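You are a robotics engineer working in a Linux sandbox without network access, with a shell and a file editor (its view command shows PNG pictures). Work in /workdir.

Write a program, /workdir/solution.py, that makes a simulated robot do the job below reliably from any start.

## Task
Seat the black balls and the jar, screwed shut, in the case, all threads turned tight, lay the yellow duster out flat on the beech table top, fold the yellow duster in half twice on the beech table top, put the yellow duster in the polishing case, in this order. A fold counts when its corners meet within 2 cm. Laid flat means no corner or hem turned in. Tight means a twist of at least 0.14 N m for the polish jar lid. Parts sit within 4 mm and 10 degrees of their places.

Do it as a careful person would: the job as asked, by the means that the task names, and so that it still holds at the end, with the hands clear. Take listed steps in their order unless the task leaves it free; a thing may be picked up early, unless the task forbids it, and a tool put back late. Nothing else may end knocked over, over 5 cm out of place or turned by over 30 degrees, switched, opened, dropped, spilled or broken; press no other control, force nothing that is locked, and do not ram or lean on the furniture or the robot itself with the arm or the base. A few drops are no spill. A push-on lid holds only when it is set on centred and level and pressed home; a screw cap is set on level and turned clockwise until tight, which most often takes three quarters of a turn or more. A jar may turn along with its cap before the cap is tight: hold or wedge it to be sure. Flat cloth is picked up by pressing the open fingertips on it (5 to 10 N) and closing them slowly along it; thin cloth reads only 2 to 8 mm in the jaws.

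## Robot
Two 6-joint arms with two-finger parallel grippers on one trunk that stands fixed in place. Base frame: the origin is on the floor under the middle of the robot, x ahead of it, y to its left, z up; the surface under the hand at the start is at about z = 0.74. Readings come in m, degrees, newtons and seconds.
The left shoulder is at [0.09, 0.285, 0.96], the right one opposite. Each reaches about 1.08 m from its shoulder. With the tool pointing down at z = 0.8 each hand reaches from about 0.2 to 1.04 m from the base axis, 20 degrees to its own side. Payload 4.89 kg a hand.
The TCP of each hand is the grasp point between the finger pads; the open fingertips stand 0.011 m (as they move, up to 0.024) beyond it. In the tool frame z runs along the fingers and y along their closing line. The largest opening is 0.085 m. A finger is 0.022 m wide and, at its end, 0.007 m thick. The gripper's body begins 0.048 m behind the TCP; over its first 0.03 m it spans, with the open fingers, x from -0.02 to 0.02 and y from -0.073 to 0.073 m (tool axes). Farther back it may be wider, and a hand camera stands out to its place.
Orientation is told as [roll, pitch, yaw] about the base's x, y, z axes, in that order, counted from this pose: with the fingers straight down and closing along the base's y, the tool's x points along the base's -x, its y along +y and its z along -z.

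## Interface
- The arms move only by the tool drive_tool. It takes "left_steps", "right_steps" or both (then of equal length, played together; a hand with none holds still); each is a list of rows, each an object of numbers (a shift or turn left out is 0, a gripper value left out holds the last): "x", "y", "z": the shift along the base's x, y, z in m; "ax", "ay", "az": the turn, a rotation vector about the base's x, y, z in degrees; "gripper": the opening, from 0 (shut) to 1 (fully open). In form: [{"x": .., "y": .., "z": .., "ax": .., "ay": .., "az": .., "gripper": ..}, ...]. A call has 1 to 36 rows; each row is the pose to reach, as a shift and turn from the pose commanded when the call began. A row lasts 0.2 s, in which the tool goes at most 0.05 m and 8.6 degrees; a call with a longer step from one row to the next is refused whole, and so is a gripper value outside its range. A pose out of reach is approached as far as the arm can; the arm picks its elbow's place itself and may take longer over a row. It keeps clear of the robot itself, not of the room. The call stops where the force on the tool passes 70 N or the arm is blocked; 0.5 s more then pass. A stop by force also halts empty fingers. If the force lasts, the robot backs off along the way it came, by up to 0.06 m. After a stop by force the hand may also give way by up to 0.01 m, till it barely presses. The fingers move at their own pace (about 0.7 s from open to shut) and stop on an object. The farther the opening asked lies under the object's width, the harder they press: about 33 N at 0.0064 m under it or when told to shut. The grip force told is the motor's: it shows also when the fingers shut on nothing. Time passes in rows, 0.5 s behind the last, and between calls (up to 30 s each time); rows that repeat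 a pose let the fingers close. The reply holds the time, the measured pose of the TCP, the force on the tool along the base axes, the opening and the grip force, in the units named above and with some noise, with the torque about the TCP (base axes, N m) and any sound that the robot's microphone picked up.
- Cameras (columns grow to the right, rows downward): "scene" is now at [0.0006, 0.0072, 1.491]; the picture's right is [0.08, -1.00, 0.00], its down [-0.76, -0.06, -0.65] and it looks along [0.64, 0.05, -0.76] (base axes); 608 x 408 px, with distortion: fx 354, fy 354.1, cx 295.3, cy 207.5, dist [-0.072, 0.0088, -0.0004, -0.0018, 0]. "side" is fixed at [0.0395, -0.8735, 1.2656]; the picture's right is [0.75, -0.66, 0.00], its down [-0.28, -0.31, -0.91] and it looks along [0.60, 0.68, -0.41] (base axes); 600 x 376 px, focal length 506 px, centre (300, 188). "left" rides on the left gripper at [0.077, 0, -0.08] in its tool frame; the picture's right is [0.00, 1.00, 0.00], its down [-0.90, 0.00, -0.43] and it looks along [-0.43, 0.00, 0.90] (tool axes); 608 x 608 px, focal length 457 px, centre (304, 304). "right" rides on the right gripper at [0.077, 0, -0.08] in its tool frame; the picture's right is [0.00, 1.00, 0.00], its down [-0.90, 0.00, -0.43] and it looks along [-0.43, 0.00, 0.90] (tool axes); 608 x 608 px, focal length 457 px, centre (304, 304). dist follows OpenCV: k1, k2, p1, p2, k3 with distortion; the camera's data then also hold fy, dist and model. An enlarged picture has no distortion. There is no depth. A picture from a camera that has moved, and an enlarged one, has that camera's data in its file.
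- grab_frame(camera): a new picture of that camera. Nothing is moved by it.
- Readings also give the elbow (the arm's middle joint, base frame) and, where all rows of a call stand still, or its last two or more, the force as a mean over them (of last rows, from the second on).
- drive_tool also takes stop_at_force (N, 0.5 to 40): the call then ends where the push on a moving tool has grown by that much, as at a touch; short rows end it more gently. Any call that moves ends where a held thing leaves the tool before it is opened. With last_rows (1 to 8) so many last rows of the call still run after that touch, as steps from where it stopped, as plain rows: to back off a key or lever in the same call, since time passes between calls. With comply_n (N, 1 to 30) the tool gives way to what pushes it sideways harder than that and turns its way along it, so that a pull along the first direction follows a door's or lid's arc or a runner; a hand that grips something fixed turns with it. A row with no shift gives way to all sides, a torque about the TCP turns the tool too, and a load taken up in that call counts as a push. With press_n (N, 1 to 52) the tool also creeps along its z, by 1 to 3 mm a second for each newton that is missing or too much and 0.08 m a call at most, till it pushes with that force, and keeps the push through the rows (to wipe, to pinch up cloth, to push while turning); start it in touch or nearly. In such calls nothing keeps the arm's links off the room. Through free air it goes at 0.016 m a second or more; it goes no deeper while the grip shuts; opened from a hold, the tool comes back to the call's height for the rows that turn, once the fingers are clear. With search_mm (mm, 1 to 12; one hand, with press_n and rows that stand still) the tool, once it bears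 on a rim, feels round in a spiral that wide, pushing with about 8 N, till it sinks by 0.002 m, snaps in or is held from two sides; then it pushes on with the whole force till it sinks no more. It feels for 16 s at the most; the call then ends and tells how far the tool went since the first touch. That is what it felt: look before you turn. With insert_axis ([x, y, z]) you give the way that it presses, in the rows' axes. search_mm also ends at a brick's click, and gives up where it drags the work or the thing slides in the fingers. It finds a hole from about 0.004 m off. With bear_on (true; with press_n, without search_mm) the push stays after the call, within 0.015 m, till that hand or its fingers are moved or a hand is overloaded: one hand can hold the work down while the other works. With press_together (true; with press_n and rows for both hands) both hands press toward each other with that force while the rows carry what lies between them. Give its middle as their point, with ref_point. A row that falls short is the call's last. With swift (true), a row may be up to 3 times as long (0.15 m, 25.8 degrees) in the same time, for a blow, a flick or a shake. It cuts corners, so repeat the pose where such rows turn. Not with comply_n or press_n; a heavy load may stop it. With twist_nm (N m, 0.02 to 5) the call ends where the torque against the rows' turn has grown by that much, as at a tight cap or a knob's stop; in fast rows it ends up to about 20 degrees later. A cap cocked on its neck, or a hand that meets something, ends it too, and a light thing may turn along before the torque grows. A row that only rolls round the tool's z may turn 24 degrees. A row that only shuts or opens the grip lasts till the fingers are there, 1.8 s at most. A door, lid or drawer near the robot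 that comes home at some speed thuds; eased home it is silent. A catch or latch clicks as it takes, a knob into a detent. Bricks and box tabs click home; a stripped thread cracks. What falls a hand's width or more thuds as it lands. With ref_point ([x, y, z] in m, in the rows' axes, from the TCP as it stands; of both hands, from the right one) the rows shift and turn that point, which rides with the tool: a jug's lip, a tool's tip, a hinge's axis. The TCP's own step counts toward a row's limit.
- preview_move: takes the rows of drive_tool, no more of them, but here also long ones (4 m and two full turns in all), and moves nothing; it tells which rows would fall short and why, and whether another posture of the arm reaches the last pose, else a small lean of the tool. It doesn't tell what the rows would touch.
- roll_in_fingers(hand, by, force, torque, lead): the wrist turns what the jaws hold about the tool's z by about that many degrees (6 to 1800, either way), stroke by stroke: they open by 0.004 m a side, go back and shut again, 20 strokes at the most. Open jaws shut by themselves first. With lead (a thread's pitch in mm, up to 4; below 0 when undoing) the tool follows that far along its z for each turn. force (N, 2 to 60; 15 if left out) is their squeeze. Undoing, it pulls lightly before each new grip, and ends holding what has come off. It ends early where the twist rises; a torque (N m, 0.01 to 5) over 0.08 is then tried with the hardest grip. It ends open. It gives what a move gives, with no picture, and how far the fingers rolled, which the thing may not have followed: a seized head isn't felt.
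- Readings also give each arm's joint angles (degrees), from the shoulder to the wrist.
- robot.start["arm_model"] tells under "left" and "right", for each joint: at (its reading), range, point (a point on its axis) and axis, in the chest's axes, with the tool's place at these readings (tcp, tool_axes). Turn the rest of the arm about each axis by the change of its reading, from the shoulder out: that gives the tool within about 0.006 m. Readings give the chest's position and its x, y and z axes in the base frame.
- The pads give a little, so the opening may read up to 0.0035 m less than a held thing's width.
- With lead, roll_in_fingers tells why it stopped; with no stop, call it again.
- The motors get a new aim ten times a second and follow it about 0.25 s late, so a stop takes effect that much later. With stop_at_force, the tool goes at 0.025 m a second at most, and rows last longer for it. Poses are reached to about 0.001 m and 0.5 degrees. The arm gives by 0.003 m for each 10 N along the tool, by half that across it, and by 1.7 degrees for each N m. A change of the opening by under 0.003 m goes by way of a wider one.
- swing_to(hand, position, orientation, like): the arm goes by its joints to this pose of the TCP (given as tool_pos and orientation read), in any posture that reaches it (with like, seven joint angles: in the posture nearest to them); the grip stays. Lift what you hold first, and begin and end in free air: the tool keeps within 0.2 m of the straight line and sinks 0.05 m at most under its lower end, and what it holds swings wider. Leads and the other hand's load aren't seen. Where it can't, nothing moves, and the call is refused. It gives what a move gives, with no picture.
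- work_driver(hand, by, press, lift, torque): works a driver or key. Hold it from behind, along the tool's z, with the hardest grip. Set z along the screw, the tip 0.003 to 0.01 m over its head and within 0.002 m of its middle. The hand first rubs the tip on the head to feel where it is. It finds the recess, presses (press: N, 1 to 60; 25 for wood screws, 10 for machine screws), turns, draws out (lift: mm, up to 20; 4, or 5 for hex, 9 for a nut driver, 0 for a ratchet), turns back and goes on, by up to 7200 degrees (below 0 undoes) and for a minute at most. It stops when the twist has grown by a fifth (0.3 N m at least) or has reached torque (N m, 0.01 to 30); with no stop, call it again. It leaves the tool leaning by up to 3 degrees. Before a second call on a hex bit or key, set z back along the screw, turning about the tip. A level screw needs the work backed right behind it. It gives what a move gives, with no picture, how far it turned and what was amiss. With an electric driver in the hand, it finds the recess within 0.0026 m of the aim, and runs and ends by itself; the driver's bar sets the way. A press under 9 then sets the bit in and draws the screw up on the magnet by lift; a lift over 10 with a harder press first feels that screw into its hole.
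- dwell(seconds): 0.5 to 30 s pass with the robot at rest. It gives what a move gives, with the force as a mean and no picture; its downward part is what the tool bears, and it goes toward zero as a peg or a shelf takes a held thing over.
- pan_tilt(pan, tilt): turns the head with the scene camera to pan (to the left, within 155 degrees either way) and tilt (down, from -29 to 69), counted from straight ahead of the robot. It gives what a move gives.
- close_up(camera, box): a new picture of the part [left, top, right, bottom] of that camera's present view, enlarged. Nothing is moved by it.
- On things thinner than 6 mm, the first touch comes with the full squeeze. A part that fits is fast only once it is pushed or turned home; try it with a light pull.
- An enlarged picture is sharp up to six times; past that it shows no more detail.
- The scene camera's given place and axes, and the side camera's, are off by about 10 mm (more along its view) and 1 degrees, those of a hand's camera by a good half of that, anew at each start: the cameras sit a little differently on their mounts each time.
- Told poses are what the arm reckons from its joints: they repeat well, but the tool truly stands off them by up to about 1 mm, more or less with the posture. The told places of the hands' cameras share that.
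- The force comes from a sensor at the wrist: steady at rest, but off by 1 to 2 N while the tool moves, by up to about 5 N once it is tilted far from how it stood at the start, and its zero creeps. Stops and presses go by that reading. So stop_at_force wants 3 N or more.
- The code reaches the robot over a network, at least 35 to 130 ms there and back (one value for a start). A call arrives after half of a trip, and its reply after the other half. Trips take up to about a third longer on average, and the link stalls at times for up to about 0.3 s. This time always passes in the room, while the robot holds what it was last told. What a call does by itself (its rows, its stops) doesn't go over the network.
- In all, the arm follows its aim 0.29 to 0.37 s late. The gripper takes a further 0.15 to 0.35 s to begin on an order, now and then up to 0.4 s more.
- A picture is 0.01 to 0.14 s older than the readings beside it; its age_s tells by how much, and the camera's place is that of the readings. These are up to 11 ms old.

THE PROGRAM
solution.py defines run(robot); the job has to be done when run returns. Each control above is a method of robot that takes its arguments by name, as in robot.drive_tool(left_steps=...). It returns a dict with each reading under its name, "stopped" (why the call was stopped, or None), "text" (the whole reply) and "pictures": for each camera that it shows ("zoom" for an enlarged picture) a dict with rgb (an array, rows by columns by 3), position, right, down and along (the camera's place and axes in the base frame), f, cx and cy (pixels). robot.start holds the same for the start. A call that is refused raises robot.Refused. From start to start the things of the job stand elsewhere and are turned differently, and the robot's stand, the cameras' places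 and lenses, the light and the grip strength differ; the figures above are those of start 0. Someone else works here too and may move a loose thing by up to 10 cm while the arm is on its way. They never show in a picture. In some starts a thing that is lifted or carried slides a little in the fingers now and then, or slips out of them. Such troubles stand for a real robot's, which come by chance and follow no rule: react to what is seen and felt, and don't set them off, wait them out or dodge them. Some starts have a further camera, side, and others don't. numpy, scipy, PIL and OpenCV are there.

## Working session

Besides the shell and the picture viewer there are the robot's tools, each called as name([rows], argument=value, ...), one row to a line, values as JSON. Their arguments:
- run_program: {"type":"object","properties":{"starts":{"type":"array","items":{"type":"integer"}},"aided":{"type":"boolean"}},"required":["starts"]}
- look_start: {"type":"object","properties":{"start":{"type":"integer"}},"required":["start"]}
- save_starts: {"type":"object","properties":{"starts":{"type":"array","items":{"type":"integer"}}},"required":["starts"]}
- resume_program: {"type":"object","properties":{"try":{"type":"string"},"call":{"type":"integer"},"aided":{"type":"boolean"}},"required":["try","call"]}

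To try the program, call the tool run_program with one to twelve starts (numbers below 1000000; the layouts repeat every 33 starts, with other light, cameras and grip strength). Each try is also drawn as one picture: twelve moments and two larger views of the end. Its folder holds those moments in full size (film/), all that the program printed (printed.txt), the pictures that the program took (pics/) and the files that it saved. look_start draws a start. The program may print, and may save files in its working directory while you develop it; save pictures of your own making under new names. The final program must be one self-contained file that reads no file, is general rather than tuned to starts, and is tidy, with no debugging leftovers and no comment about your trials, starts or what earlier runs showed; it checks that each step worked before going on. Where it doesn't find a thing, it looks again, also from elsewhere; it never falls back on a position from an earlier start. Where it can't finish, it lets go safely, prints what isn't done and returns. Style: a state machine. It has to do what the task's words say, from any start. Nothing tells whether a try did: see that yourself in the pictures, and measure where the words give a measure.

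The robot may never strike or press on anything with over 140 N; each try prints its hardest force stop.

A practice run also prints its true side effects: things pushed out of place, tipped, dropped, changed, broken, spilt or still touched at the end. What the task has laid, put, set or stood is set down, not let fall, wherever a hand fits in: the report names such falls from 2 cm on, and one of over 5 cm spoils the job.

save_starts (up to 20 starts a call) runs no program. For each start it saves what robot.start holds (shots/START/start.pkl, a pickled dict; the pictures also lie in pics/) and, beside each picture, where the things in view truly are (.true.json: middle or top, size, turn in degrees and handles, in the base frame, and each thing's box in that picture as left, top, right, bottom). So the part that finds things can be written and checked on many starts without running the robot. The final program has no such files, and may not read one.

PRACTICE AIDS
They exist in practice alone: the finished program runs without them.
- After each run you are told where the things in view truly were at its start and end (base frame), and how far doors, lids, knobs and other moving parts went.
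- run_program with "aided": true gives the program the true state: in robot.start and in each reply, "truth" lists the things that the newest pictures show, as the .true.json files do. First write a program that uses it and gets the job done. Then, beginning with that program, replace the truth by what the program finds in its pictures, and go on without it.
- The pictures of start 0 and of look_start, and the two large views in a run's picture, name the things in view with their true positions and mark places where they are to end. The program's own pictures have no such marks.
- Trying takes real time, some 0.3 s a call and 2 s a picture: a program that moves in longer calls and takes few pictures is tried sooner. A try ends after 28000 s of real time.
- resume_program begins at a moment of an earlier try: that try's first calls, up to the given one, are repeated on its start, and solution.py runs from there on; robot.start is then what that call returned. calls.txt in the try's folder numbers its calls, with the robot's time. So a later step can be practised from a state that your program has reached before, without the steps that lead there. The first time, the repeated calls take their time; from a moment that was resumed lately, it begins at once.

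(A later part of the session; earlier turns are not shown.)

```bash
cd /workdir && cat src/i_folder.py src/j_job.py
```

```text
# ---------------------------------------------------------------- spreading, folding and stowing

PINCH_DEPTH, BUNCH_DEPTH, BUNCH_WIDTH, BUNCH_FORCE = 0.015, 0.055, 0.08, 9
OVERHANG, BRINK_GAP, OFF_MIDDLE = 0.02, 0.0025, 0.046
MOST_LACK, FLAP_DEPTH = 0.008, 0.015


class Folder:
    """Spreads, folds and stows the duster."""

    def __init__(self, bench):
        self.bench, self.rig, self.fingers = bench, bench.rig, Fingers(bench.rig)
        self.site = self.brink = self.place = self.length = None
        self.hangs = self.strokes = self.spins = self.tugs = self.all_tugs = self.undone = 0
        self.spines, self.held, self.tried = [], [], []

    def laid(self, place, move, spines=()):
        """Notes where a move has left the duster, where it held it, and the bearings of the spines of its folds."""
        self.place, self.spines, self.length = place, list(spines), 0.0
        self.held = [place_of(TIP, route[-1])[:2] for route in move.routes.values()]
        self.tried, self.strokes, self.spins, self.tugs = [], 0, 0, 0

    def choose_site(self):
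        """The place and direction for spreading the duster that both hands reach best."""
        bench, choices = self.bench, []
        for along, turn in itertools.product(np.arange(-0.5, 0.5, 0.02), range(-60, 61, 30)):
            depth = 0.05 + DUSTER_SIDE / 2 * abs(heading(turn)).sum()
            site = Frame(bench.table.to_base([depth - bench.half[0], along]), bench.table.angle + turn)
            corners = site.to_base(rectangle(DUSTER_SIDE / 2))
            room = self.room_by_case(site.origin) - 0.002 * abs(turn)
            if abs(along) < bench.half[1] - 0.23 and room > 0.21:
                reach = max(distance(corner, self.rig.arms[hand].base[:2]) for corner, hand in zip(corners[::3], HANDS))
                choices.append((max(reach, 0.9) + 0.01 * reach - 0.3 * min(room, 0.27) + abs(turn) / 900, site))
        return min(choices, key=lambda choice: choice[0])[1]

    def trail(self, length):
        """Frames and heights that let this much hanging cloth down before the table and draw it onto the edge."""
        table, site = self.bench.table, self.site
        slant = (site.angle - table.angle) / 2
        depth, along = table.to_local(site.origin) + (self.bench.half[0], 0)
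        edge = table.to_base([-self.bench.half[0], along - depth * np.tan(np.radians(slant))])
        before = Frame(edge - 0.04 * table.axes[0], table.angle)
        return [(before, length + 0.05), (before, length - 0.08),
                (Frame(edge + 0.2 * length * table.axes[0], table.angle + 0.7 * slant), 0.05)]

    def ahead(self, along):
        return Frame(self.site.to_base([along, 0]), self.site.angle)

    def see(self):
        """The duster's shape, from a view of all of it."""
        bench = self.bench
        self.site = self.site or self.choose_site()
        wide = (find_duster(view, view.ground(view.centre), 0.5, 0.002) for view in bench.search_views())
        known = [] if self.place is None else [self.place]
        for place in itertools.chain(known, (shape.centre for shape in wide if shape)):
            for _ in range(3):
                shape = find_duster(bench.overview(place, 0.52, lean=-12), place)
                if shape is None or shape.is_whole() and distance(shape.centre, place) < 0.08:
                    break
                place = shape.centre
            if shape:
                self.place = shape.centre
                DBG.cloth("seen"); DBG.pics[-1]["tag"] = "duster"; DBG.seen = DBG.pics[-1]; DBG.note(folds=len(self.spines), cover=shape.cover); DBG.snap(self)  #DBG
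                return shape
        raise Setback("the duster is not in sight")

    def draw_out(self, tip, floor=0.0):
        """Hangs the duster from one tip and trails it over the site; tells whether that could be done."""
        middle = self.site.origin + 0.02 * self.away()
        way = unit(self.bench.table.axes[0] + 0.7 * self.away())
        point, turn = tip.point + PINCH_DEPTH * tip.inward, wrap(bearing(-way) - bearing(tip.inward))
        stops = [stop(point, 0.06), stop((point + self.place) / 2, 0.25)]
        stops += [stop(middle + along * way, height, turn) for along, height in (
            (-0.14, 0.41), (-0.14, 0.38), (0.14, 0.035), (0.15, 0.004), (0.24, 0.004))]
        move = self.fingers.plan([Hold(point, bearing(tip.inward), PINCH_WIDTH, stops)], slack=45)
        if move:
            DBG.note(op="single", picks=[tip.point], cost=move.cost)  #DBG
            self.tried.append(tip.point)
            self.fingers.pinch(move, PINCH_WIDTH, floor)
            self.fingers.carry(move, last=-4, pace=0.035)
            self.hangs = 0
            self.laid(middle + 0.05 * way, move)
            self.fingers.unpinch(move, PINCH_WIDTH)
        return bool(move)

    def hem(self, tips):
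        """The frame midway between two tips that faces away from the rest of the duster."""
        a, b = (tip.point for tip in tips)
        out = heading(bearing(a - b) + 90)
        return Frame((a + b) / 2, bearing(out * np.sign(out @ (a - self.place))))

    def hang_plan(self, tips):
        """A move that lifts the duster by two tips and draws it over the table's edge onto the site, same side up."""
        hem, holds = self.hem(tips), []
        if abs(wrap(self.bench.table.angle - hem.angle)) > 110:
            return None
        way = [(Frame(hem.to_base([-0.02, 0]), hem.angle), 0.04),
               (Frame((hem.origin + self.place) / 2, hem.angle), 0.28),
               *self.trail(DUSTER_SIDE), (self.ahead(0.06), 0.02), (self.ahead(0.05), 0.004), (self.ahead(0.15), 0.004)]
        for tip in tips:
            point = tip.point + PINCH_DEPTH * tip.inward
            closing = hem.angle + 180 + 20 * np.sign(hem.to_local(point)[1])
            holds.append(Hold(point, closing, PINCH_WIDTH, carried(point, hem, way)))
        return self.fingers.plan(holds, slack=45)

    def lay_out(self, shape, tips):
        """Lays the duster out by two tips, or first turns it for that; tells whether either could be done."""
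        move, facing = self.hang_plan(tips), self.hem(tips).angle
        if self.spins < 2 and (move is None or move.cost > 2.6 + self.spins and abs(wrap(facing - self.site.angle)) > 30):
            self.spins += 1
            self.slide(Frame(self.place, facing), self.ahead(-0.02), lag=40 * shape.cover)
            return True
        if move is None:
            return False
        DBG.note(op="pair", picks=[tip.point for tip in tips], cost=move.cost, ends=[r[-1] for r in move.routes.values()])  #DBG
        self.tried += [tip.point for tip in tips]
        self.fingers.pinch(move, PINCH_WIDTH)
        self.hangs += 1
        self.fingers.carry(move, last=7, pace=0.035)
        slack = DUSTER_SIDE - 0.005 - distance(tips[0].point, tips[1].point)
        if slack > 0.01:
            move = self.fingers.stretch(move, slack)
        self.fingers.carry(move, first=7, last=-4, pace=0.03)
        self.laid(self.ahead(-0.02).origin, move)
        self.fingers.unpinch(move, PINCH_WIDTH)
        return True

    def smooth(self, corner, inward, reach, lean=1.8):
        """Pins the cloth with one finger this far inside a corner, and strokes it lightly outward with the other."""
        move = self.fingers.plan([Hold(corner, bearing(inward), reach, [stop(corner, 0.03)])], slack=30)
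        if move:
            (hand, route), = move.routes.items()
            poses = [shifted(pose, np.r_[np.zeros(4), -lean * inward]) for pose in route[1::-1]]
            self.fingers.begin(move._replace(routes={hand: poses}), (0.003, reach), STROKE_FORCE + 1)
            self.fingers.withdraw([hand])

    def tidy(self, shape):
        """Strokes out the corners of a nearly flat duster that fall short, else squares it; tells whether it did."""
        dents = [(corner, dent) for corner, dent in zip(shape.corners(), shape.dents()) if 0.007 < dent < 0.05]
        if self.strokes or not dents:
            return max(shape.dents()) < 0.013 and self.square(shape)
        self.strokes += 1
        for corner, dent in dents:
            DBG.note(op="smooth", picks=[d[0] for d in dents])  #DBG
            inward = unit(shape.centre - corner)
            self.smooth(corner + max(0.0, 2 * dent - 0.065) * inward, inward, min(0.08, 0.06 + dent))
        return True

    def square(self, shape):
        """Draws out the flat duster's hem or diagonal that lacks most of its length; tells whether it did."""
        (lack, ends), holds = shape.lack(), []
        if not MOST_LACK < lack < 0.04 or self.tugs >= 3:
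            return False
        for corner, other in itertools.permutations(ends):
            point, out = corner + 0.025 * unit(shape.centre - corner), unit(corner - other)
            holds.append(Hold(point, bearing(out), 0.0, [stop(point, 0), stop(point + (lack / 2 + 0.001) * out, 0)]))
        move = self.fingers.plan(holds, slack=75)
        if move:
            DBG.note(op="tug", picks=list(ends), lack=lack, cost=move.cost)  #DBG
            self.tugs, self.all_tugs = self.tugs + 1, self.all_tugs + 1
            self.fingers.slide(move, 0.004)
        return bool(move)

    def sweep(self, shape):
        """Sweeps a corner that lies turned back on top of the folded duster outward; tells whether it did."""
        corners = shape.corners()
        flap = [point for point in shape.inner_edges() if depth_in(corners, point) > FLAP_DEPTH]
        if len(flap) < 200 or self.strokes >= 2:
            return False
        inward = unit(shape.centre - corners[cdist(corners, flap).mean(axis=1).argmin()])
        DBG.note(op="sweep")  #DBG
        self.strokes += 1
        self.smooth(shape.centre - (0.067 - 0.012 * self.strokes) * inward, inward, SLIDE_WIDTH, lean=8)
        return True

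    def free(self, shape):
        """Wipes the fingertips on which the duster has caught along the table."""
        hand = min(HANDS, key=lambda hand: distance(self.rig.pose(hand)[:3], shape.plan.view.position))
        arm = self.rig.arms[hand]
        self.place, self.spines = self.ahead(-0.04).origin, []
        route = [arm.leaning(TIP, above(self.ahead(along).origin, 0), arm.azimuth(self.place)) for along in (-0.1, 0)]
        self.fingers.slide(Move(0, {hand: route}) if route[1] is not None else None, PINCH_WIDTH)

    def retried(self, tip, deeper=0.0):
        """A tip, taken further in and valued less for each time that the fingers missed it."""
        misses = sum(distance(tip.point, point) < 0.03 for point in self.tried)
        point = self.bench.on_table(tip.point + (deeper + 0.005 * misses) * tip.inward, 0.0)
        return Tip(point, tip.inward, tip.merit - 0.4 * misses)

    def hem_merit(self, shape, tips):
        """The log of the odds that two tips are the ends of one hem, less if it has to be turned or was just held."""
        a, b = (tip.point for tip in tips)
        across = Frame(a, bearing(b - a)).to_local(shape.outline)[:, 1]
        bulge, misfit = min(across.max(), -across.min()), abs(shape.way_round(a, b) - 0.29)
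        merit = 0.8 * sum(tip.merit for tip in tips) - 0.87 * np.log(10 * misfit + 0.1) - 24 * bulge
        again = sum(distance(point, held) < 0.06 for point in (a, b) for held in self.held) >= 2
        turn = abs(wrap(self.hem(tips).angle - self.site.angle))
        return merit - 200 * max(distance(a, b) - 0.297, 0) - 2 * again - (0.2 + self.spins) * turn / 120

    def spread(self, shape):
        """Opens the duster further: by two tips, or by one where that has long been in vain."""
        if len(self.spines) == 2 and self.room_by_case(shape.centre) > 0.1 and self.sweep(shape):
            return
        if self.spines:
            self.spines, self.hangs = [], math.inf
            self.undone += 1
        if min(map(self.room_by_case, shape.outline[::10])) < 0.005:
            tips = [self.retried(tip, 0.015) for tip in shape.tips()]
            if any(self.draw_out(tip, CASE_HEIGHT) for tip in sorted(tips, key=lambda tip: -tip.merit)):
                return
        if shape.cover > 0.88 and self.tidy(shape):
            return
        tips = [self.retried(tip) for tip in shape.tips() if self.room_by_case(tip.point) > 0.025]
        pairs = [(a, b) for a, b in itertools.combinations(tips, 2) if 0.15 < distance(a.point, b.point) < 0.315]
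        pairs.sort(key=lambda pair: -self.hem_merit(shape, pair))
        patience = np.interp(shape.cover, (0.3, 0.6, 0.9), (3, 6, 12))
        if self.hangs < patience and any(self.lay_out(shape, pair) for pair in pairs[:5]):
            return
        tips.sort(key=lambda tip: -tip.merit - 15 * distance(tip.point, shape.centre))
        if not any(map(self.draw_out, tips)):
            raise Setback("no tip of the duster is in reach")

    def away(self):
        """The way from the case toward the site, square to the case's side."""
        case = self.bench.case
        return max((sign * axis for axis in case.axes for sign in (1, -1)),
                   key=lambda way: way @ (self.site.origin - case.origin))

    def turn_over_plan(self, brink, overhang, spine):
        """A move that takes the end that overhangs at a brink, near its corners, and lays it on the other end.

        It swerves toward the spine on the way, so that the spine's drooping end lands trailing, not tucked under.
        """
        start = brink.to_base([BRINK_GAP, 0]) - OFF_MIDDLE * heading(spine)
        out, run = brink.axes[0], self.length + 0.002 - 2 * (overhang - BRINK_GAP)
        approach = [above(start + gap * out, height) for gap, height in ((0.04, -0.037), (0, -0.035), (0, 0.002))]
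        for first in (70, 63, 56, 49):
            arc = ((0, 0, 0, first), (0.04, 0, 0.12, 0.75 * first), (0.2, 0, 0.28, 22), (0.5, 0.04, 0.36, 0),
                   (0.8, 0.08, 0.23, -15), (0.98, 0.03, 0.1, -42), (1, 0, 0, -52))
            move = self.fingers.edge_plan(approach, [
                stop(start + run * (aside * heading(spine) - along * out), 0.009 + run * rise, lean=-lean * out)
                for along, aside, rise, lean in arc])
            if move:
                return move._replace(cost=-first)
        return None

    def choose_brink(self):
        """A place on the table's edge, facing outward, from which a hand can make the second fold."""
        bench, choices = self.bench, []
        for turn, along in itertools.product((90, 180, 270), np.arange(-0.5, 0.5, 0.02)):
            depth, width = bench.half[::-1] if turn % 180 else bench.half
            side = Frame(bench.table.origin, bench.table.angle + turn)
            brink = Frame(side.to_base([depth, along]), side.angle)
            if abs(along) < width - 0.1 and self.room_by_case(brink.to_base([-0.2, 0])) > 0.22:
                spine = self.spines[0] + wrap(brink.angle + 90 - self.spines[0], 180)
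                move = self.turn_over_plan(brink, OVERHANG, spine)
                if move:
                    detour = distance(brink.origin, self.site.origin) + abs(brink.axes[0] @ self.site.axes[0])
                    choices.append((move.cost + 30 * detour, brink))
        if not choices:
            raise Setback("no edge of the table is in reach")
        return min(choices, key=lambda choice: choice[0])[1]

    def halving_plan(self, ends):
        """A move that lifts the duster by the ends of a midline and draws it, doubled, onto the site."""
        line, angle = unit(ends[1] - ends[0]), self.bench.table.angle
        first = Frame(ends.mean(axis=0), angle + wrap(bearing(line) + 90 - angle, 180))
        way = [(first, 0.06), (first, 0.18), *self.trail(DUSTER_SIDE / 2), (self.ahead(0.01), 0.025),
               (self.ahead(0.035), 0.004)]
        holds = []
        for point in (ends[0] + 0.017 * line, ends[1] - 0.017 * line):
            stops = np.array(carried(point, first, way))
            stops[-3:, 4:] = -35 * self.site.axes[0]
            holds.append(Hold(point, first.angle, 0.0, stops))
        move = self.fingers.plan(holds)
        return move and move._replace(cost=move.cost + abs(first.angle - angle) / 60)

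    def fold_once(self, shape):
        """Lifts the duster along its midline, so that it hangs double, and lays it down."""
        middles = midpoints(shape.points())
        move = cheapest(self.halving_plan(ends) for ends in (middles[::2], middles[1::2]))
        if move is None:
            self.slide(box_around(shape.outline, self.site.angle)[0], self.site)
            return
        self.bench.overview(self.place, 0.5, -80); DBG.pics[-1]["tag"] = "side"  #DBG
        DBG.note(op="fold1", picks=[place_of(TIP, r[0])[:2] for r in move.routes.values()], cost=move.cost)  #DBG
        self.fingers.pinch(move, 0.034)
        self.fingers.carry(move, last=7)
        self.fingers.carry(move, first=7)
        self.laid(self.ahead(-0.035).origin, move, [self.site.angle])
        self.fingers.brush_off(dict(zip(HANDS, [(0.012, 0.032), (0.012, -0.032)] @ self.site.axes)), 0.006)

    def fold_twice(self, shape):
        """Slides one end of the halved duster over the table's edge, takes it there and lays it on the other."""
        middles = midpoints(shape.corners())
        ends = max(middles[::2], middles[1::2], key=lambda pair: distance(*pair))
        self.length = max(self.length, distance(*ends))
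        brink = self.brink = self.brink or self.bench.see_edge(self.choose_brink())
        inner, outer = sorted(ends, key=brink.axes[0].dot)
        way, overhang = unit(outer - inner), brink.to_local(inner)[0] + self.length
        end = Frame(inner + self.length * way, bearing(way))
        move = self.turn_over_plan(Frame(end.to_base([-overhang, 0]), end.angle), overhang, self.spines[0])
        if move is None or abs(wrap(end.angle - brink.angle)) > 6 or abs(overhang - OVERHANG) > 0.004:
            self.slide(Frame(end.to_base([-0.1, 0]), end.angle), Frame(brink.to_base([OVERHANG - 0.1, 0]), brink.angle))
            return
        DBG.note(op="fold2", picks=[inner, outer])  #DBG
        self.tried.append(outer)
        if not self.fingers.clamp(move):
            self.brink = Frame(brink.to_base([0.002, 0]), brink.angle)
            raise Setback("the lower finger met the table's edge")
        self.fingers.check_hold(move.routes, TWO_LAYERS if len(self.tried) < 3 else 0.0)
        self.fingers.carry(move, first=3, pace=0.02)
        self.laid(inner + DUSTER_SIDE / 4 * way, move, [*self.spines, end.angle])
        DBG.pic(next(iter(move.routes)), "laid")  #DBG
        self.fingers.brush_off(dict.fromkeys(move.routes, -0.03 * way), 0.015)

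    def room_by_case(self, point):
        return -depth_in(self.bench.case.to_base(rectangle(CASE_HALF)), point)

    def slide(self, start, goal, lag=0.0):
        """Slides the duster, whose rim may lag in a turn, from one frame to another or as far as a hand reaches well."""
        plans = []
        for share in (1.0, 0.7, 0.5, 0.3):
            shift, turn = share * (goal.origin - start.origin), share * wrap(goal.angle - start.angle)
            move = self.fingers.slide_plan(start.origin, start.origin + shift, turn, np.clip(turn / 2, -lag, lag))
            plans.append((move.cost - share if move else np.inf, move, shift, turn))
        _, move, shift, turn = min(plans, key=lambda plan: plan[0])
        DBG.note(op="slide", cost=move and move.cost)  #DBG
        self.fingers.slide(move, SLIDE_WIDTH)
        end = Frame(start.origin + shift, start.angle + turn)
        self.place, *self.held = end.to_base(start.to_local([self.place, *self.held]))
        self.spines = [spine + turn for spine in self.spines]

    def is_neat(self, shape):
        """Whether the duster lies as it should after its folds so far; much handling leaves creases to allow for."""
        if not self.spines:
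            return shape.fault([], FLAT) < 0 and shape.lack()[0] < MOST_LACK + min(0.0004 * self.all_tugs, 0.006)
        limits = HALVED if len(self.spines) == 1 else STOWED if self.room_by_case(shape.centre) < 0 else QUARTERED
        return shape.fault(self.spines, limits) < 0.0003 * self.undone ** 2

    def is_stowed(self, shape):
        return (abs(self.bench.case.to_local(shape.outline) - TRAY_AT) < TRAY_HALF + 0.002).all()

    def stow(self, shape):
        """Slides the folded duster up to the case, bunches its closed corner and draws it over the rim into the tray."""
        across = bearing(-self.away())
        side = np.sign(heading(across - 90) @ self.bench.table.axes[0])
        tray = Frame(self.bench.case.to_base(TRAY_AT), across - 45 * side)
        ready = Frame(tray.to_base([-0.25, -0.044 * side]), tray.angle + 10 * side)
        apex = max(shape.corners(), key=sum(map(heading, self.spines)).dot)
        packet = Frame(shape.centre, bearing(apex - shape.centre))
        point, turn = apex - BUNCH_DEPTH * packet.axes[0], wrap(tray.angle - packet.angle)
        end = distance(point, packet.origin)
        way = (-0.064, 0.021 * side, 0.06), (end - 0.03, 0.005 * side, 0.035), (end, 0, 0.015), (end, 0, 0.015)
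        stops = [stop(point + 0.01 * packet.axes[0], 0.06)] + [stop(tray.to_base(at), rise, turn) for *at, rise in way]
        move = self.fingers.plan([Hold(point, packet.angle + 90, 0.0, stops)])
        in_place = move and abs(wrap(ready.angle - packet.angle)) < 12 and distance(packet.origin, ready.origin) < 0.02
        if distance(packet.origin, tray.origin) < 0.045:
            self.slide(packet, tray)
        elif not in_place and self.room_by_case(packet.origin) > 0.05:
            self.slide(packet, ready)
        else:
            DBG.note(op="stow", picks=[point])  #DBG
            self.fingers.pinch(move, BUNCH_WIDTH, CASE_HEIGHT / 2, BUNCH_FORCE)
            self.fingers.carry(move, last=5, pace=0.015)
            DBG.pic(next(iter(move.routes)), "laid")  #DBG
            self.fingers.carry(move, first=5, last=-4, pace=0.015)
            DBG.pic(next(iter(move.routes)), "laid")  #DBG
            self.laid(tray.origin, move, [spine + turn for spine in self.spines])
            self.fingers.unpinch(move, BUNCH_WIDTH)


# ---------------------------------------------------------------- the state machine

class State(enum.Enum):
    """The states, each with what it sees to and how often it may be entered."""
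    FIND_TABLE = ("finding the table", 4)
    CALIBRATE = ("measuring the hand cameras", 5)
    SURVEY = ("finding the case", 5)
    BALLS = ("seating the balls", 16)
    JAR = ("seating the jar", 14)
    RIGHT_JAR = ("standing the jar up", 5)
    LID = ("screwing the jar shut", 10)
    INSPECT = ("looking at the duster", 170)
    FREE = ("freeing the duster from the fingers", 4)
    SPREAD = ("laying the duster flat", 110)
    FOLD_ONCE = ("the first fold", 14)
    FOLD_TWICE = ("the second fold", 24)
    STOW = ("putting the duster in the case", 20)
    CHECK = ("the last check", 5)
    DONE = ("nothing", 1)


AFTER_SETBACK = {State.RIGHT_JAR: State.JAR, State.FREE: State.INSPECT, State.SPREAD: State.INSPECT,
                 State.FOLD_ONCE: State.INSPECT, State.FOLD_TWICE: State.INSPECT, State.STOW: State.INSPECT}
TASKS = (State.BALLS, State.JAR, State.LID, State.SPREAD, State.FOLD_ONCE, State.FOLD_TWICE, State.STOW, State.CHECK)
MOST_KNOCKS, MOST_VAIN_SEARCHES = 3, 6


class Job:
    """Runs the states; each has a method of its name that makes one attempt and returns the next state."""

    def __init__(self, robot):
        self.rig = Rig(robot)
        self.bench = Bench(self.rig)
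        self.packer, self.folder = Packer(self.bench), Folder(self.bench)
        self.shape = None

    def find_table(self, attempt):
        self.bench.find_table(attempt)
        return State.CALIBRATE

    def calibrate(self, attempt):
        self.bench.calibrate(attempt)
        return State.SURVEY

    def survey(self, attempt):
        self.bench.survey(attempt)
        return State.BALLS

    def balls(self, _):
        return State.JAR if self.packer.seat_balls() else State.BALLS

    def jar(self, _):
        try:
            return State.LID if self.packer.seat_jar() else State.JAR
        except Missing:
            return State.RIGHT_JAR

    def right_jar(self, _):
        self.packer.right_jar()
        return State.JAR

    def lid(self, _):
        return State.INSPECT if self.packer.screw_lid() else State.LID

    def inspect(self, _):
        folder, folds = self.folder, len(self.folder.spines)
        self.shape = folder.see()
        if self.shape.meets_fingers():
            return State.FREE
        if not folder.is_neat(self.shape):
            return State.SPREAD
        if folds == 2:
            return State.CHECK if folder.is_stowed(self.shape) else State.STOW
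        if min(map(folder.room_by_case, self.shape.outline[::10])) < 0.005:
            return State.SPREAD
        return State.FOLD_TWICE if folds else State.FOLD_ONCE

    def free(self, _):
        self.folder.free(self.shape)
        return State.INSPECT

    def spread(self, _):
        self.folder.spread(self.shape)
        return State.INSPECT

    def fold_once(self, _):
        self.folder.fold_once(self.shape)
        return State.INSPECT

    def fold_twice(self, _):
        self.folder.fold_twice(self.shape)
        return State.INSPECT

    def stow(self, _):
        self.bench.see_case()
        self.folder.stow(self.shape)
        return State.INSPECT

    def check(self, _):
        view = self.bench.see_case()
        if self.packer.free_seats(view, BALL):
            return State.BALLS
        return State.JAR if self.packer.free_seats(view, LID) else State.DONE

    def let_go(self):
        """Sets down whatever the hands still hold, the duster well inside the table, and lifts them clear."""
        rig = self.rig
        holding = [hand for hand in HANDS if rig.width(hand) > 0.0005
                   and (rig.width(hand) < 0.01 or rig.readings[hand + "_grip_force"] > 5)]
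        with contextlib.suppress(Setback, rig.robot.Refused):
            poses = {hand: rig.pose(hand) for hand in holding if rig.width(hand) < 0.01}
            if any(pose[2] > TABLE_Z + 0.04 for pose in poses.values()):
                middle = np.mean([pose[:2] for pose in poses.values()], axis=0)
                shift = self.bench.on_table(middle, 0.24) - middle
                rig.travel({hand: rig.arms[hand].lifted(np.r_[above(pose[:2] + shift, 0), pose[3], 0, 0], 0.09)
                            for hand, pose in poses.items()}, 0.3)
        for hand in HANDS:
            with contextlib.suppress(rig.robot.Refused):
                if hand in holding:
                    rig.touch(hand, rig.pose(hand)[2] - TABLE_Z)
        for hand in HANDS:
            with contextlib.suppress(rig.robot.Refused):
                if rig.pose(hand)[2] < TABLE_Z + 0.1:
                    rig.follow({hand: [raised(rig.pose(hand), 0.002)] * 3}, width=rig.width(hand) + 0.016)
                    self.folder.fingers.withdraw([hand])

    def is_hopeless(self):
        return self.rig.knocks >= MOST_KNOCKS or self.bench.vain_searches >= MOST_VAIN_SEARCHES

    def report(self, state):
        if state is State.INSPECT:
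            state = (State.SPREAD, State.FOLD_TWICE, State.STOW)[len(self.folder.spines)]
        left = [task.value[0] for task in list(State)[list(State).index(state):] if task in TASKS]
        print(f"Not done: {', '.join(left)}." if left else "The job is done.")

    def run(self):
        state, visits = State.FIND_TABLE, Counter()
        state = getattr(self, "first", state)  #DBG
        while state is not State.DONE and visits[state] < state.value[1] and not self.is_hopeless():
            visits[state] += 1
            DBG.log("STATE", state.name); DBG.hook(self, state)  #DBG
            try:
                state = getattr(self, state.name.lower())(visits[state] - 1)
            except (Setback, self.rig.robot.Refused) as trouble:
                print(f"Setback in {state.value[0]}: {trouble}")
                DBG.note(setback=str(trouble))  #DBG
                self.let_go()
                state = AFTER_SETBACK.get(state, state)
        with contextlib.suppress(Setback, self.rig.robot.Refused):
            self.rig.travel({})
        self.report(state)


def run(robot):
    Job(robot).run()
```

```bash
cd /workdir && cat src/e_duster.py src/f_bench.py src/h_fingers.py
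```

```text
# ---------------------------------------------------------------- the duster in pictures

Tip = namedtuple("Tip", "point inward merit")
# Limits of neatness: the least and the most for the short and the long sides; the dent and the scatter at the cloth's
# own corners; and how deep an upper layer's edge may lie inside the outline, within some reach of those corners.
Limits = namedtuple("Limits", "least most dent scatter step reach")
FLAT = Limits((0.284, 0.284), (0.304, 0.304), 0.009, math.inf, math.inf, 0.0)
HALVED = Limits((0.138, 0.255), (0.153, 0.304), 0.016, math.inf, 0.015, 0.06)
QUARTERED = Limits((0.128, 0.137), (0.156, 0.158), 0.0085, 0.02, 0.009, 0.16)
STOWED = Limits((0.09, 0.12), (0.17, 0.175), 0.018, 0.02, 0.02, 0.06)


def duster_mask(plan):
    tint = plan.yellow - plan.red
    possible = plan.seen & (plan.red > -0.25) & (plan.light > -2.0)
    surely = tint[possible & (tint > 0.28)]
    return possible & (tint > (np.clip(0.35 * np.median(surely), 0.14, 0.25) if len(surely) else 0.25))


def line_filter(angle):
    """A filter that tells by how much a thin line at this angle is darker than its sides."""
    along, across = Frame((0, 0), angle).to_local(np.mgrid[-10:11, -10:11].T).T
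    weight = np.exp(-along ** 2 / 50 - across ** 2 / 3)
    kernel = weight * (across ** 2 - np.average(across ** 2, weights=weight))
    return np.float32(kernel / kernel[kernel > 0].sum())


def line_through(points):
    """The middle of a run of points, its direction from first to last, and their scatter about that line."""
    middle = points.mean(axis=0)
    _, spread, axes = np.linalg.svd(points - middle, full_matrices=False)
    return middle, axes[0] * np.sign(axes[0] @ (points[-1] - points[0])), spread[1] / np.sqrt(len(points))


def crossing(first, second):
    along = np.linalg.lstsq(np.c_[first[1], -second[1]], second[0] - first[0], rcond=None)[0][0]
    return first[0] + along * first[1]


class Shape:
    """The outline of the duster as it lies."""

    def __init__(self, outline, plan):
        self.plan = plan
        self.outline = resampled(ndimage.gaussian_filter1d(outline, 1.0, axis=0, mode="wrap"), 0.001)
        self.centre = centroid(outline)
        self.cover = area(outline) / DUSTER_SIDE ** 2

    def is_whole(self):
        """Whether the outline keeps clear of the picture's edges and of the robot's own parts."""
        plan = self.plan
        hidden = (~plan.seen | (plan.light < -0.7) & (plan.yellow < -0.12)).astype(np.uint8)
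        hidden = cv2.dilate(cv2.morphologyEx(hidden, cv2.MORPH_OPEN, plan.disc(0.012)), plan.disc(0.008))
        return plan.at(hidden, self.outline).sum() < 8

    def meets_fingers(self):
        """Whether the outline reaches an open fingertip of the hand whose camera shows it."""
        view = self.plan.view
        tips = np.array([(0, side * FULL_OPEN / 2, tip_length(FULL_OPEN)) for side in (1, -1)])
        pixels = view.project(view.position + (tips - CAMERA_PLACE) @ CAMERA_AXES @ view.axes.T)
        return any(depth_in(self.outline, point) > -0.04 for point in view.ground(pixels))

    def way_round(self, a, b):
        """The length of the shorter way along the outline from one point to another."""
        steps = np.ptp(cdist([a, b], self.outline).argmin(axis=1))
        return min(steps, len(self.outline) - steps) / 1000

    def skew(self, index, first, last):
        """How far the outline is off square at one of its points, judged over this range of steps either way."""
        back, ahead = (line_through(self.outline[(index + sense * np.arange(first, last)) % len(self.outline)])[1]
                       for sense in (-1, 1))
        return min(abs(abs(wrap(bearing(back) - bearing(ahead))) - 87), 60)

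    def tips(self):
        """The outline's points, each with the log of its chance to be a corner of the cloth: square and even."""
        inner = ndimage.binary_erosion(self.plan.inside(self.outline), iterations=4)
        cloth, shade = self.plan.points[inner], (self.plan.light + self.plan.red / 2)[inner]
        back, ahead = (np.roll(self.outline, shift, axis=0) - self.outline for shift in (12, -12))
        bend = np.linalg.norm(back + ahead, axis=1)
        tips = []
        for index in np.flatnonzero((bend > 0.006) & (bend == ndimage.maximum_filter1d(bend, 17, mode="wrap"))):
            point, inward = self.outline[index], unit(back[index] + ahead[index])
            near = shade[cdist([point], cloth)[0] < 0.035]
            if len(near) and depth_in(self.outline, point + 0.004 * inward) > 0:
                doubt = 0.022 * self.skew(index, 4, 32) + 0.039 * self.skew(index, 3, 16)
                doubt += 0.9 * np.log((near.std() + 0.001) / 0.11)
                tips.append(Tip(point, inward, -np.logaddexp(0, doubt)))
        return tips

    def corners(self):
        """The corners of the four-sided figure that the outline's sides follow, anticlockwise."""
        frame, half = box_around(self.outline, 0.0)
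        local = frame.to_local(self.outline) / half
        sides = []
        for angle in (0, 90, 180, 270):
            out, along = local @ heading(angle), abs(local @ heading(angle + 90))
            sides.append(line_through(self.outline[(out > along) & (along < 0.8)]))
        return np.array([crossing(sides[i], sides[(i + 1) % 4]) for i in range(4)])

    def points(self):
        """The points of the outline that reach farthest toward those corners."""
        return self.outline[((self.corners() - self.centre) @ self.outline.T).argmax(axis=1)]

    def lack(self):
        """The most that a hem or diagonal of the unfolded duster lacks of its length, and the ends of that one."""
        points = self.points()
        lack, *ends = max(((DUSTER_SIDE - 0.003) * np.sqrt(2 - (j - i) % 2) - distance(points[i], points[j]), i, j)
                          for i, j in itertools.combinations(range(4), 2))
        return lack, points[ends]

    def dents(self):
        """How far the outline falls short of those corners."""
        return np.array([-depth_in(self.outline, corner) for corner in self.corners()])

    def inner_edges(self):
        """The points inside the outline at which the edge of an upper layer throws its line of shadow."""
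        plan = self.plan
        light = np.log(plan.rgb[..., :2].sum(axis=-1, dtype=np.float32) + 16)
        lines = np.max([cv2.filter2D(light, -1, line_filter(angle)) for angle in range(0, 180, 15)], axis=0)
        return plan.points[(lines > 0.055) & ndimage.binary_erosion(plan.inside(self.outline), iterations=4)]

    def scatter(self, corner):
        """How far apart the likely corners of the cloth lie that stand out near a corner of the outline."""
        points = [tip.point for tip in self.tips() if tip.merit > -2 and distance(tip.point, corner) < 0.085]
        return max((distance(*pair) for pair in itertools.combinations(points, 2)), default=0.0)

    def fault(self, spines, limits):
        """By how much this misses some limits, as the duster halved with a spine toward each of these bearings."""
        if not 0.8 < self.cover * 2 ** len(spines) < 1.2:
            return math.inf
        corners, edges = self.corners(), self.inner_edges()
        sides = np.sort(np.linalg.norm(corners - np.roll(corners, 1, axis=0), axis=1))
        own = np.argsort(corners @ sum(map(heading, spines), np.zeros(2)))[:4 >> len(spines)]
        near = edges[cdist(edges, corners[own]).min(axis=1) < limits.reach]
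        dent, step = self.dents()[own].max(), max((depth_in(corners, point) for point in near), default=0.0)
        scatter = max(map(self.scatter, corners[own]))
        DBG.note(sides=sides, dent=dent, step=step, scatter=scatter)  #DBG
        return max(*(limits.least - sides[::2]), *(sides[1::2] - limits.most),
                   dent - limits.dent, scatter - limits.scatter, step - limits.step)


def find_duster(view, centre, half=0.34, scale=0.001):
    """The duster's shape in a view, or None."""
    plan = Plan(view, centre, half, scale, height=0.002)
    blobs = plan.blobs(duster_mask(plan), speck=0.003, crack=0.003)
    return Shape(blobs[0], plan) if blobs and area(blobs[0]) > 0.003 else None


# ---------------------------------------------------------------- looking about

class Bench:
    """What is known of the table and the case, and the ways to look at them."""

    def __init__(self, rig):
        self.rig = rig
        self.table = self.half = self.case = None
        self.views = []
        self.calibrated = set()
        self.vain_searches = 0

    def find_table(self, attempt):
        rig = self.rig
        views = [View(rig.robot.start["pictures"]["scene"])]
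        if attempt:
            for pan in (-50, 50, 0):
                rig.call("pan_tilt", pan=pan, tilt=58 - 8 * attempt)
                views.append(View(rig.call("grab_frame", camera="scene")["pictures"]["scene"]))
        found = find_table(views)
        if found is None:
            raise Setback("the table is not in sight")
        self.table, self.half = found
        rig.facing = self.table.angle

    def on_table(self, point, margin):
        """The nearest point that lies this far inside the table's edges."""
        limit = self.half - margin
        return self.table.to_base(np.clip(self.table.to_local(point), -limit, limit))

    def calibrate(self, attempt):
        """Finds how each hand camera sits, from the grain of the table seen from five sides."""
        rig = self.rig
        for hand in [hand for hand in HANDS if hand not in self.calibrated]:
            arm = rig.arms[hand]
            way = heading(bearing(self.table.origin - arm.base[:2]) + 15 * (0, 1, -1)[attempt % 3])
            spot = above(self.on_table(arm.base[:2] + (0.55 + 0.04 * attempt) * way, 0.14), 0.0)
            out = arm.azimuth(spot)
            shots = []
            for turn, reach, lean in ((0, 0.36, (0, 0)), (-75, 0.28, (0, 12)), (0, 0.27, (-15, 0)),
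                                      (10, 0.30, (14, 0)), (75, 0.28, (0, -12))):
                view = rig.look(hand, spot, reach, out + turn, Frame((0, 0), out).to_base(lean))
                shots.append((view.picture, rig.pose(hand)))
            mount = find_mount(shots, spot)
            if mount is None:
                raise Setback(f"the {hand} camera's pictures do not agree")
            rig.mounts[hand] = mount
            self.calibrated.add(hand)

    def nearer_hand(self, point):
        return min(HANDS, key=lambda hand: distance(self.rig.arms[hand].base[:2], point[:2]))

    def overview(self, point, reach, turn=0.0, lean=0.0):
        """A view of a point of the table by the nearer hand, turned and leaning outward by so much."""
        point = self.table.to_base(np.clip(self.table.to_local(point), -self.half, self.half - (WALL_ROOM, 0)))
        hand = self.nearer_hand(point)
        azimuth = self.rig.arms[hand].azimuth(point)
        return self.rig.look(hand, above(point, 0.0), reach, azimuth + turn, lean * heading(azimuth))

    def survey(self, attempt=0):
        """Takes pictures of the whole table top, and finds its edges and the case in them."""
        spots = np.array([[-0.4, 0.55], [-0.4, -0.05], [-0.4, -0.6]]) + 0.15 * heading(120 * attempt) * (attempt > 0)
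        self.views = [self.overview(spot, 0.55) for spot in self.table.to_base(spots * self.half)]
        self.table, self.half = find_table(self.views) or (self.table, self.half)
        case = next(filter(None, (find_case(view, self.table) for view in self.views[::-1])), None)
        if case is None:
            raise Setback("the case is not in sight")
        self.case = case

    def search_views(self):
        """Yields views of the table: those at hand, then new ones, then closer ones from other sides."""
        yield from self.views[::-1]
        self.survey()
        yield from self.views[::-1]
        for along, depth in itertools.product(np.linspace(-0.8, 0.8, 5), (-0.55, 0.4)):
            yield self.overview(self.table.to_base(self.half * (depth, along)), 0.36, turn=60 * np.sign(depth))
        self.vain_searches += 1

    def see_edge(self, brink):
        """A frame near the table's edge that faces outward, moved to where a close view shows that edge."""
        plan = Plan(self.overview(brink.to_base([-0.12, 0]), 0.5, lean=-12), brink.origin, 0.16, 0.001)
        strips = brink.to_base(np.mgrid[-0.02:0.0205:0.001, -0.11:0.11:0.005].T)
        wood = plan.at(plan.wood(), strips)
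        spans = wood[wood[:, 0] & ~wood[:, -1]].sum(axis=1) / 1000
        if len(spans) < 8:
            raise Setback("the table's edge does not show")
        DBG.log("NOTE edge", brink.to_base([np.median(spans) - 0.02, 0]), len(spans), spans.std())  #DBG
        return Frame(brink.to_base([np.median(spans) - 0.02, 0]), brink.angle)

    def see_case(self):
        """Measures the case anew; returns a close view of its seats."""
        for _ in range(2):
            view = self.overview(self.case.to_base(POCKET_AT - (0.015, 0)), 0.26)
            case, clarity = fit_case(view, self.case)
            DBG.log("case", case.origin, case.angle, clarity); DBG.pics[-1]["tag"] = "case"  #DBG
            if clarity > 0.33:
                self.case = case
                return view
            self.survey()
        raise Setback("the case's rims do not show")


# ---------------------------------------------------------------- handling cloth

# A hold closes the fingers along a bearing: astride a point or, with a sweep, one finger from that point to the other.
# It then takes the point through its stops: rows of x, y, height over the table, turn, and lean in x and y.
Hold = namedtuple("Hold", "point closing sweep stops")
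Move = namedtuple("Move", "cost routes")
PINCH_FORCE, STROKE_FORCE = 7, 5
PINCH_WIDTH, EDGE_WIDTH, SLIDE_WIDTH = 0.036, 0.057, 0.08
ONE_LAYER, TWO_LAYERS = 0.0013, 0.0018


def stop(point, height, turn=0.0, lean=(0.0, 0.0)):
    return np.r_[point, height, turn, lean]


def carried(point, first, way):
    """The stops of a point that rides with a frame through a list of frames and heights."""
    turns = np.unwrap([0] + [frame.angle - first.angle for frame, _ in way], period=360)[1:]
    return [stop(frame.to_base(first.to_local(point)), height, turn) for (frame, height), turn in zip(way, turns)]


def cheapest(moves):
    return min(filter(None, moves), key=lambda move: move.cost, default=None)


def lower_tip(yaw, lean, width):
    """The end, in tool axes, of the lower pad of a hand that leans along its closing line."""
    return np.array([0.0, -np.sign(heading(yaw + 90) @ lean) * width / 2, tip_length(width)])


class Fingers:
    """Plans and makes the moves of one or both hands on cloth."""

    def __init__(self, rig):
        self.rig = rig

    def postures(self, hand, hold, slack, tilts):
        """The poses in which a hand can begin a hold, each with its cost and the tilt that it keeps."""
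        arm, postures = self.rig.arms[hand], []
        azimuths = [arm.azimuth(point) for point in (hold.point, hold.stops[-1])]
        for turn, side, tilt in itertools.product(range(-slack, slack + 1, 15), (90, -90), tilts):
            yaw = azimuths[0] + wrap(hold.closing + side + turn - azimuths[0])
            wound = max(abs(yaw - azimuths[0]), abs(yaw + hold.stops[-1][3] - azimuths[1]))
            middle = above(hold.point + hold.sweep / 2 * heading(hold.closing + turn), 0.0)
            pose = arm.pitching(TIP, middle, yaw, tilt) if wound < 155 else None
            if pose is not None:
                postures.append((abs(turn) / 25 + np.linalg.norm(pose[4:]) / 20 + (wound / 140) ** 3, pose, tilt))
        return postures

    def route(self, hand, hold, first, tilt):
        """A hold's poses: open, closed, and through its stops; None if one is out of reach."""
        arm, line = self.rig.arms[hand], heading(first[3] + 90)
        sweep = hold.sweep * np.sign(line @ heading(hold.closing))
        poses = [first, shifted(first, sweep / 2 * line)]
        for x, y, height, turn, *lean in divided(hold.stops):
            yaw = first[3] + turn
            point = above((x, y) + sweep * heading(yaw + 90), height)
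            if height < 0.021 and not any(lean):
                pose = arm.pitching(TIP, point, yaw, tilt, 44)
            else:
                pose = arm.leaning(TIP, point, yaw, lean + tilt * heading(yaw), 76)
            if pose is None or np.linalg.norm(pose[4:]) > 50 + 60 * height:
                return None
            poses.append(pose)
        return [raised(pose, FINGER_HALF_WIDTH * np.sin(np.radians(np.linalg.norm(pose[4:])))) for pose in poses]

    def plan(self, holds, slack=0):
        """The cheapest move that gives one or two holds to the hands, or None."""
        tilts = (0,) if len(holds) == 1 else (0, 10, -10, 20, -20)
        postures = {(hand, index): self.postures(hand, hold, slack, tilts)
                    for hand in HANDS for index, hold in enumerate(holds)}

        @functools.cache
        def route(hand, index, choice):
            return self.route(hand, holds[index], *postures[hand, index][choice][1:])

        def best(hands):
            options = [[(posture[0], hand, index, choice) for choice, posture in enumerate(postures[hand, index])]
                       for index, hand in enumerate(hands)]
            for picks in sorted(itertools.product(*options), key=lambda picks: sum(pick[0] for pick in picks))[:250]:
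                routes = {pick[1]: route(*pick[1:]) for pick in picks}
                if all(routes.values()) and (len(holds) == 1 or all(
                        self.rig.gap(dict(zip(routes, poses))) > 0.02 for poses in zip(*routes.values()))):
                    leans = [distance(poses[-1][4:], hold.stops[-1][4:])
                             for poses, hold in zip(routes.values(), holds)]
                    return Move(sum(pick[0] for pick in picks) + sum(leans) / 30, routes)
            return None

        return cheapest(map(best, itertools.permutations(HANDS, len(holds))))

    def edge_plan(self, approach, stops):
        """A move that leads the lower fingertip under an edge and takes that through some stops, or None."""
        moves, lean = [], stops[0][4:]
        for hand, arm in self.rig.arms.items():
            yaw = arm.azimuth(approach[0]) + wrap(bearing(lean) + 90 - arm.azimuth(approach[0]), 180)
            route = [pose_with(lower_tip(yaw, lean, EDGE_WIDTH), point, yaw, lean) for point in approach]
            route += [pose_with(TIP, above(row, row[2]), yaw + row[3], row[4:]) for row in divided(stops, 2)]
            spare = min(map(arm.spare, route))
            if spare > 0 and arm.wrist_is_clear(route[0]):
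                moves.append(Move(-spare, {hand: route}))
        return cheapest(moves)

    def slide_plan(self, start, end, turn, lag):
        """A move that keeps both open fingertips on the table between two points, and overturns by a lag; or None."""
        moves = []
        for (hand, arm), roll in itertools.product(self.rig.arms.items(), range(-60, 61, 15)):
            yaw = arm.azimuth(start) + roll - (turn + lag) / 2
            route = [arm.pitching(UP * tip_length(SLIDE_WIDTH), above(point, 0.0), yaw + angle)
                     for point, angle in ((start, 0), (end, turn + lag), (end, turn))]
            if all(pose is not None for pose in route):
                lean = sum(np.linalg.norm(pose[4:]) for pose in route[:2])
                moves.append(Move(lean / 25 + abs(roll) / 300, {hand: route}))
        return cheapest(moves)

    def hover(self, poses, width, height=0.12):
        """Brings the hands over these poses."""
        self.rig.travel({hand: self.rig.arms[hand].lifted(pose, height) for hand, pose in poses.items()}, height, width)

    def press(self, hands, force, depth=0.035):
        for hand in hands:
            self.rig.touch(hand, depth)
        self.rig.call("drive_tool", **{hand + "_steps": [{"z": 0.0}] * 5 for hand in hands}, press_n=force)

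    def land(self, move, width, force, floor=0.0):
        """Presses the fingertips on the cloth where a move begins; it may lie this high over the table."""
        if move is None:
            raise Setback("the duster lies out of reach")
        poses = {hand: raised(route[0], floor) for hand, route in move.routes.items()}
        self.hover(poses, width)
        self.rig.move_all({hand: [raised(pose, 0.04), raised(pose, 0.014)] for hand, pose in poses.items()}, pace=0.025)
        self.press(poses, force, floor + 0.035)

    def rub(self, shifts, widths, force):
        """Takes the pressed fingertips slowly from one opening to another while the hands shift."""
        shares, steps = np.r_[np.linspace(0, 1, 12), 1], {}
        for hand, shift in shifts.items():
            pose = self.rig.pose(hand)
            steps[hand + "_steps"] = [self.rig.row(pose, shifted(pose, late * shift), np.interp(share, (0, 1), widths))
                                      for late, share in itertools.pairwise(shares)]
        if self.rig.call("drive_tool", **steps, press_n=force)["stopped"]:
            self.rig.grip(shifts, widths[1], widths[1], press_n=force)

    def begin(self, move, widths, force, floor=0.0):
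        self.land(move, widths[0], force, floor)
        self.rub({hand: route[1] - route[0] for hand, route in move.routes.items()}, widths, force)
        self.rig.follow({hand: [raised(self.rig.pose(hand), 0.007)] for hand in move.routes}, pace=0.002)

    def pinch(self, move, width, floor=0.0, force=PINCH_FORCE):
        self.begin(move, (width, 0.0), force, floor)
        self.check_hold(move.routes)

    def check_hold(self, hands, least=ONE_LAYER):
        DBG.widths(hands)  #DBG
        if min(map(self.rig.width, hands)) < least:
            raise Setback("the fingers have no hold of the duster")

    def clamp(self, move):
        """Brings the lower finger up under an overhanging edge and takes hold; tells whether its way was free."""
        (hand, route), = move.routes.items()
        self.hover({hand: route[0]}, EDGE_WIDTH)
        self.rig.move(hand, raised(route[0], 0.04), route[0], pace=0.02)
        if self.rig.follow({hand: route[1:3]}, pace=0.005, stop_at_force=10):
            self.rig.move(hand, route[0], pace=0.01)
            return False
        self.close_down(hand)
        return True

    def close_down(self, hand):
        """Shuts the upper finger on the lower one, which keeps its place."""
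        pose = self.rig.pose(hand)
        yaw, lean = pose[3], pose[4:]
        anchor = raised(place_of(lower_tip(yaw, lean, EDGE_WIDTH), pose), 0.001)
        rows = [self.rig.row(pose, pose_with(lower_tip(yaw, lean, width), anchor, yaw, lean), width)
                for width in np.r_[np.linspace(EDGE_WIDTH, 0, 10), 0, 0]]
        self.rig.call("drive_tool", **{hand + "_steps": rows})

    def drag(self, routes):
        """Takes the pressed fingertips along these routes from where they are, and lifts them off."""
        rig = self.rig
        rig.follow({hand: [shifted(rig.pose(hand), pose - route[0]) for pose in route[1:]]
                    for hand, route in routes.items()}, pace=0.012, turn_pace=5, press_n=STROKE_FORCE)
        self.withdraw(routes)

    def slide(self, move, width):
        self.land(move, width, STROKE_FORCE, floor=0.01)
        self.drag(move.routes)

    def carry(self, move, first=2, last=None, pace=0.025):
        self.rig.move_all({hand: route[first:last] for hand, route in move.routes.items()}, pace=pace)
        if last:
            self.check_hold(move.routes)

    def stretch(self, move, slack):
        """Draws the hands apart until the held hem is taut; returns the move, widened to match."""
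        rig = self.rig
        poses = {hand: rig.pose(hand) for hand in HANDS}
        out = {hand: unit(place_of(TIP, poses[hand]) - place_of(TIP, poses[OTHER[hand]])) for hand in HANDS}
        taut = rig.follow({hand: [shifted(poses[hand], out[hand] * slack / 2)] for hand in HANDS},
                          pace=0.002, stop_at_force=3)
        gain = distance(rig.pose("left")[:3], poses["left"][:3]) - 0.004 * bool(taut)
        return move._replace(routes={hand: [shifted(pose, gain * out[hand]) for pose in route]
                                     for hand, route in move.routes.items()})

    def withdraw(self, hands):
        rig = self.rig
        rig.follow({hand: [rig.arms[hand].lifted(rig.pose(hand), 0.1)] for hand in hands}, pace=0.02)

    def brush_off(self, shifts, rise):
        """Opens the fingers a little and shifts them off the cloth, which lays the held part down."""
        rig = self.rig
        rig.follow({hand: [raised(rig.pose(hand), rise / 3)] * 3 for hand in shifts}, width=0.016)
        ends = {hand: shifted(rig.pose(hand), np.r_[shift, rise]) for hand, shift in shifts.items()}
        rig.follow({hand: [rig.arms[hand].lifted(end, 0)] for hand, end in ends.items()}, pace=0.01)
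        self.withdraw(shifts)

    def unpinch(self, move, width):
        """Makes a move's last leg pressed on the cloth and opens on the way, which draws the pinched folds flat."""
        shifts = {}
        for hand, route in move.routes.items():
            step, line = route[-4] - route[-5], heading(route[-5][3] + 90)
            shifts[hand] = np.r_[line * np.copysign(math.hypot(*step[:2]), line @ step[:2]), step[2:]]
        self.press(shifts, STROKE_FORCE)
        self.rub(shifts, (0.004, width + 0.004), STROKE_FORCE)
        if max(map(np.linalg.norm, shifts.values())) > 0.001:
            self.drag({hand: route[-4:] for hand, route in move.routes.items()})
        else:
            self.withdraw(shifts)
```

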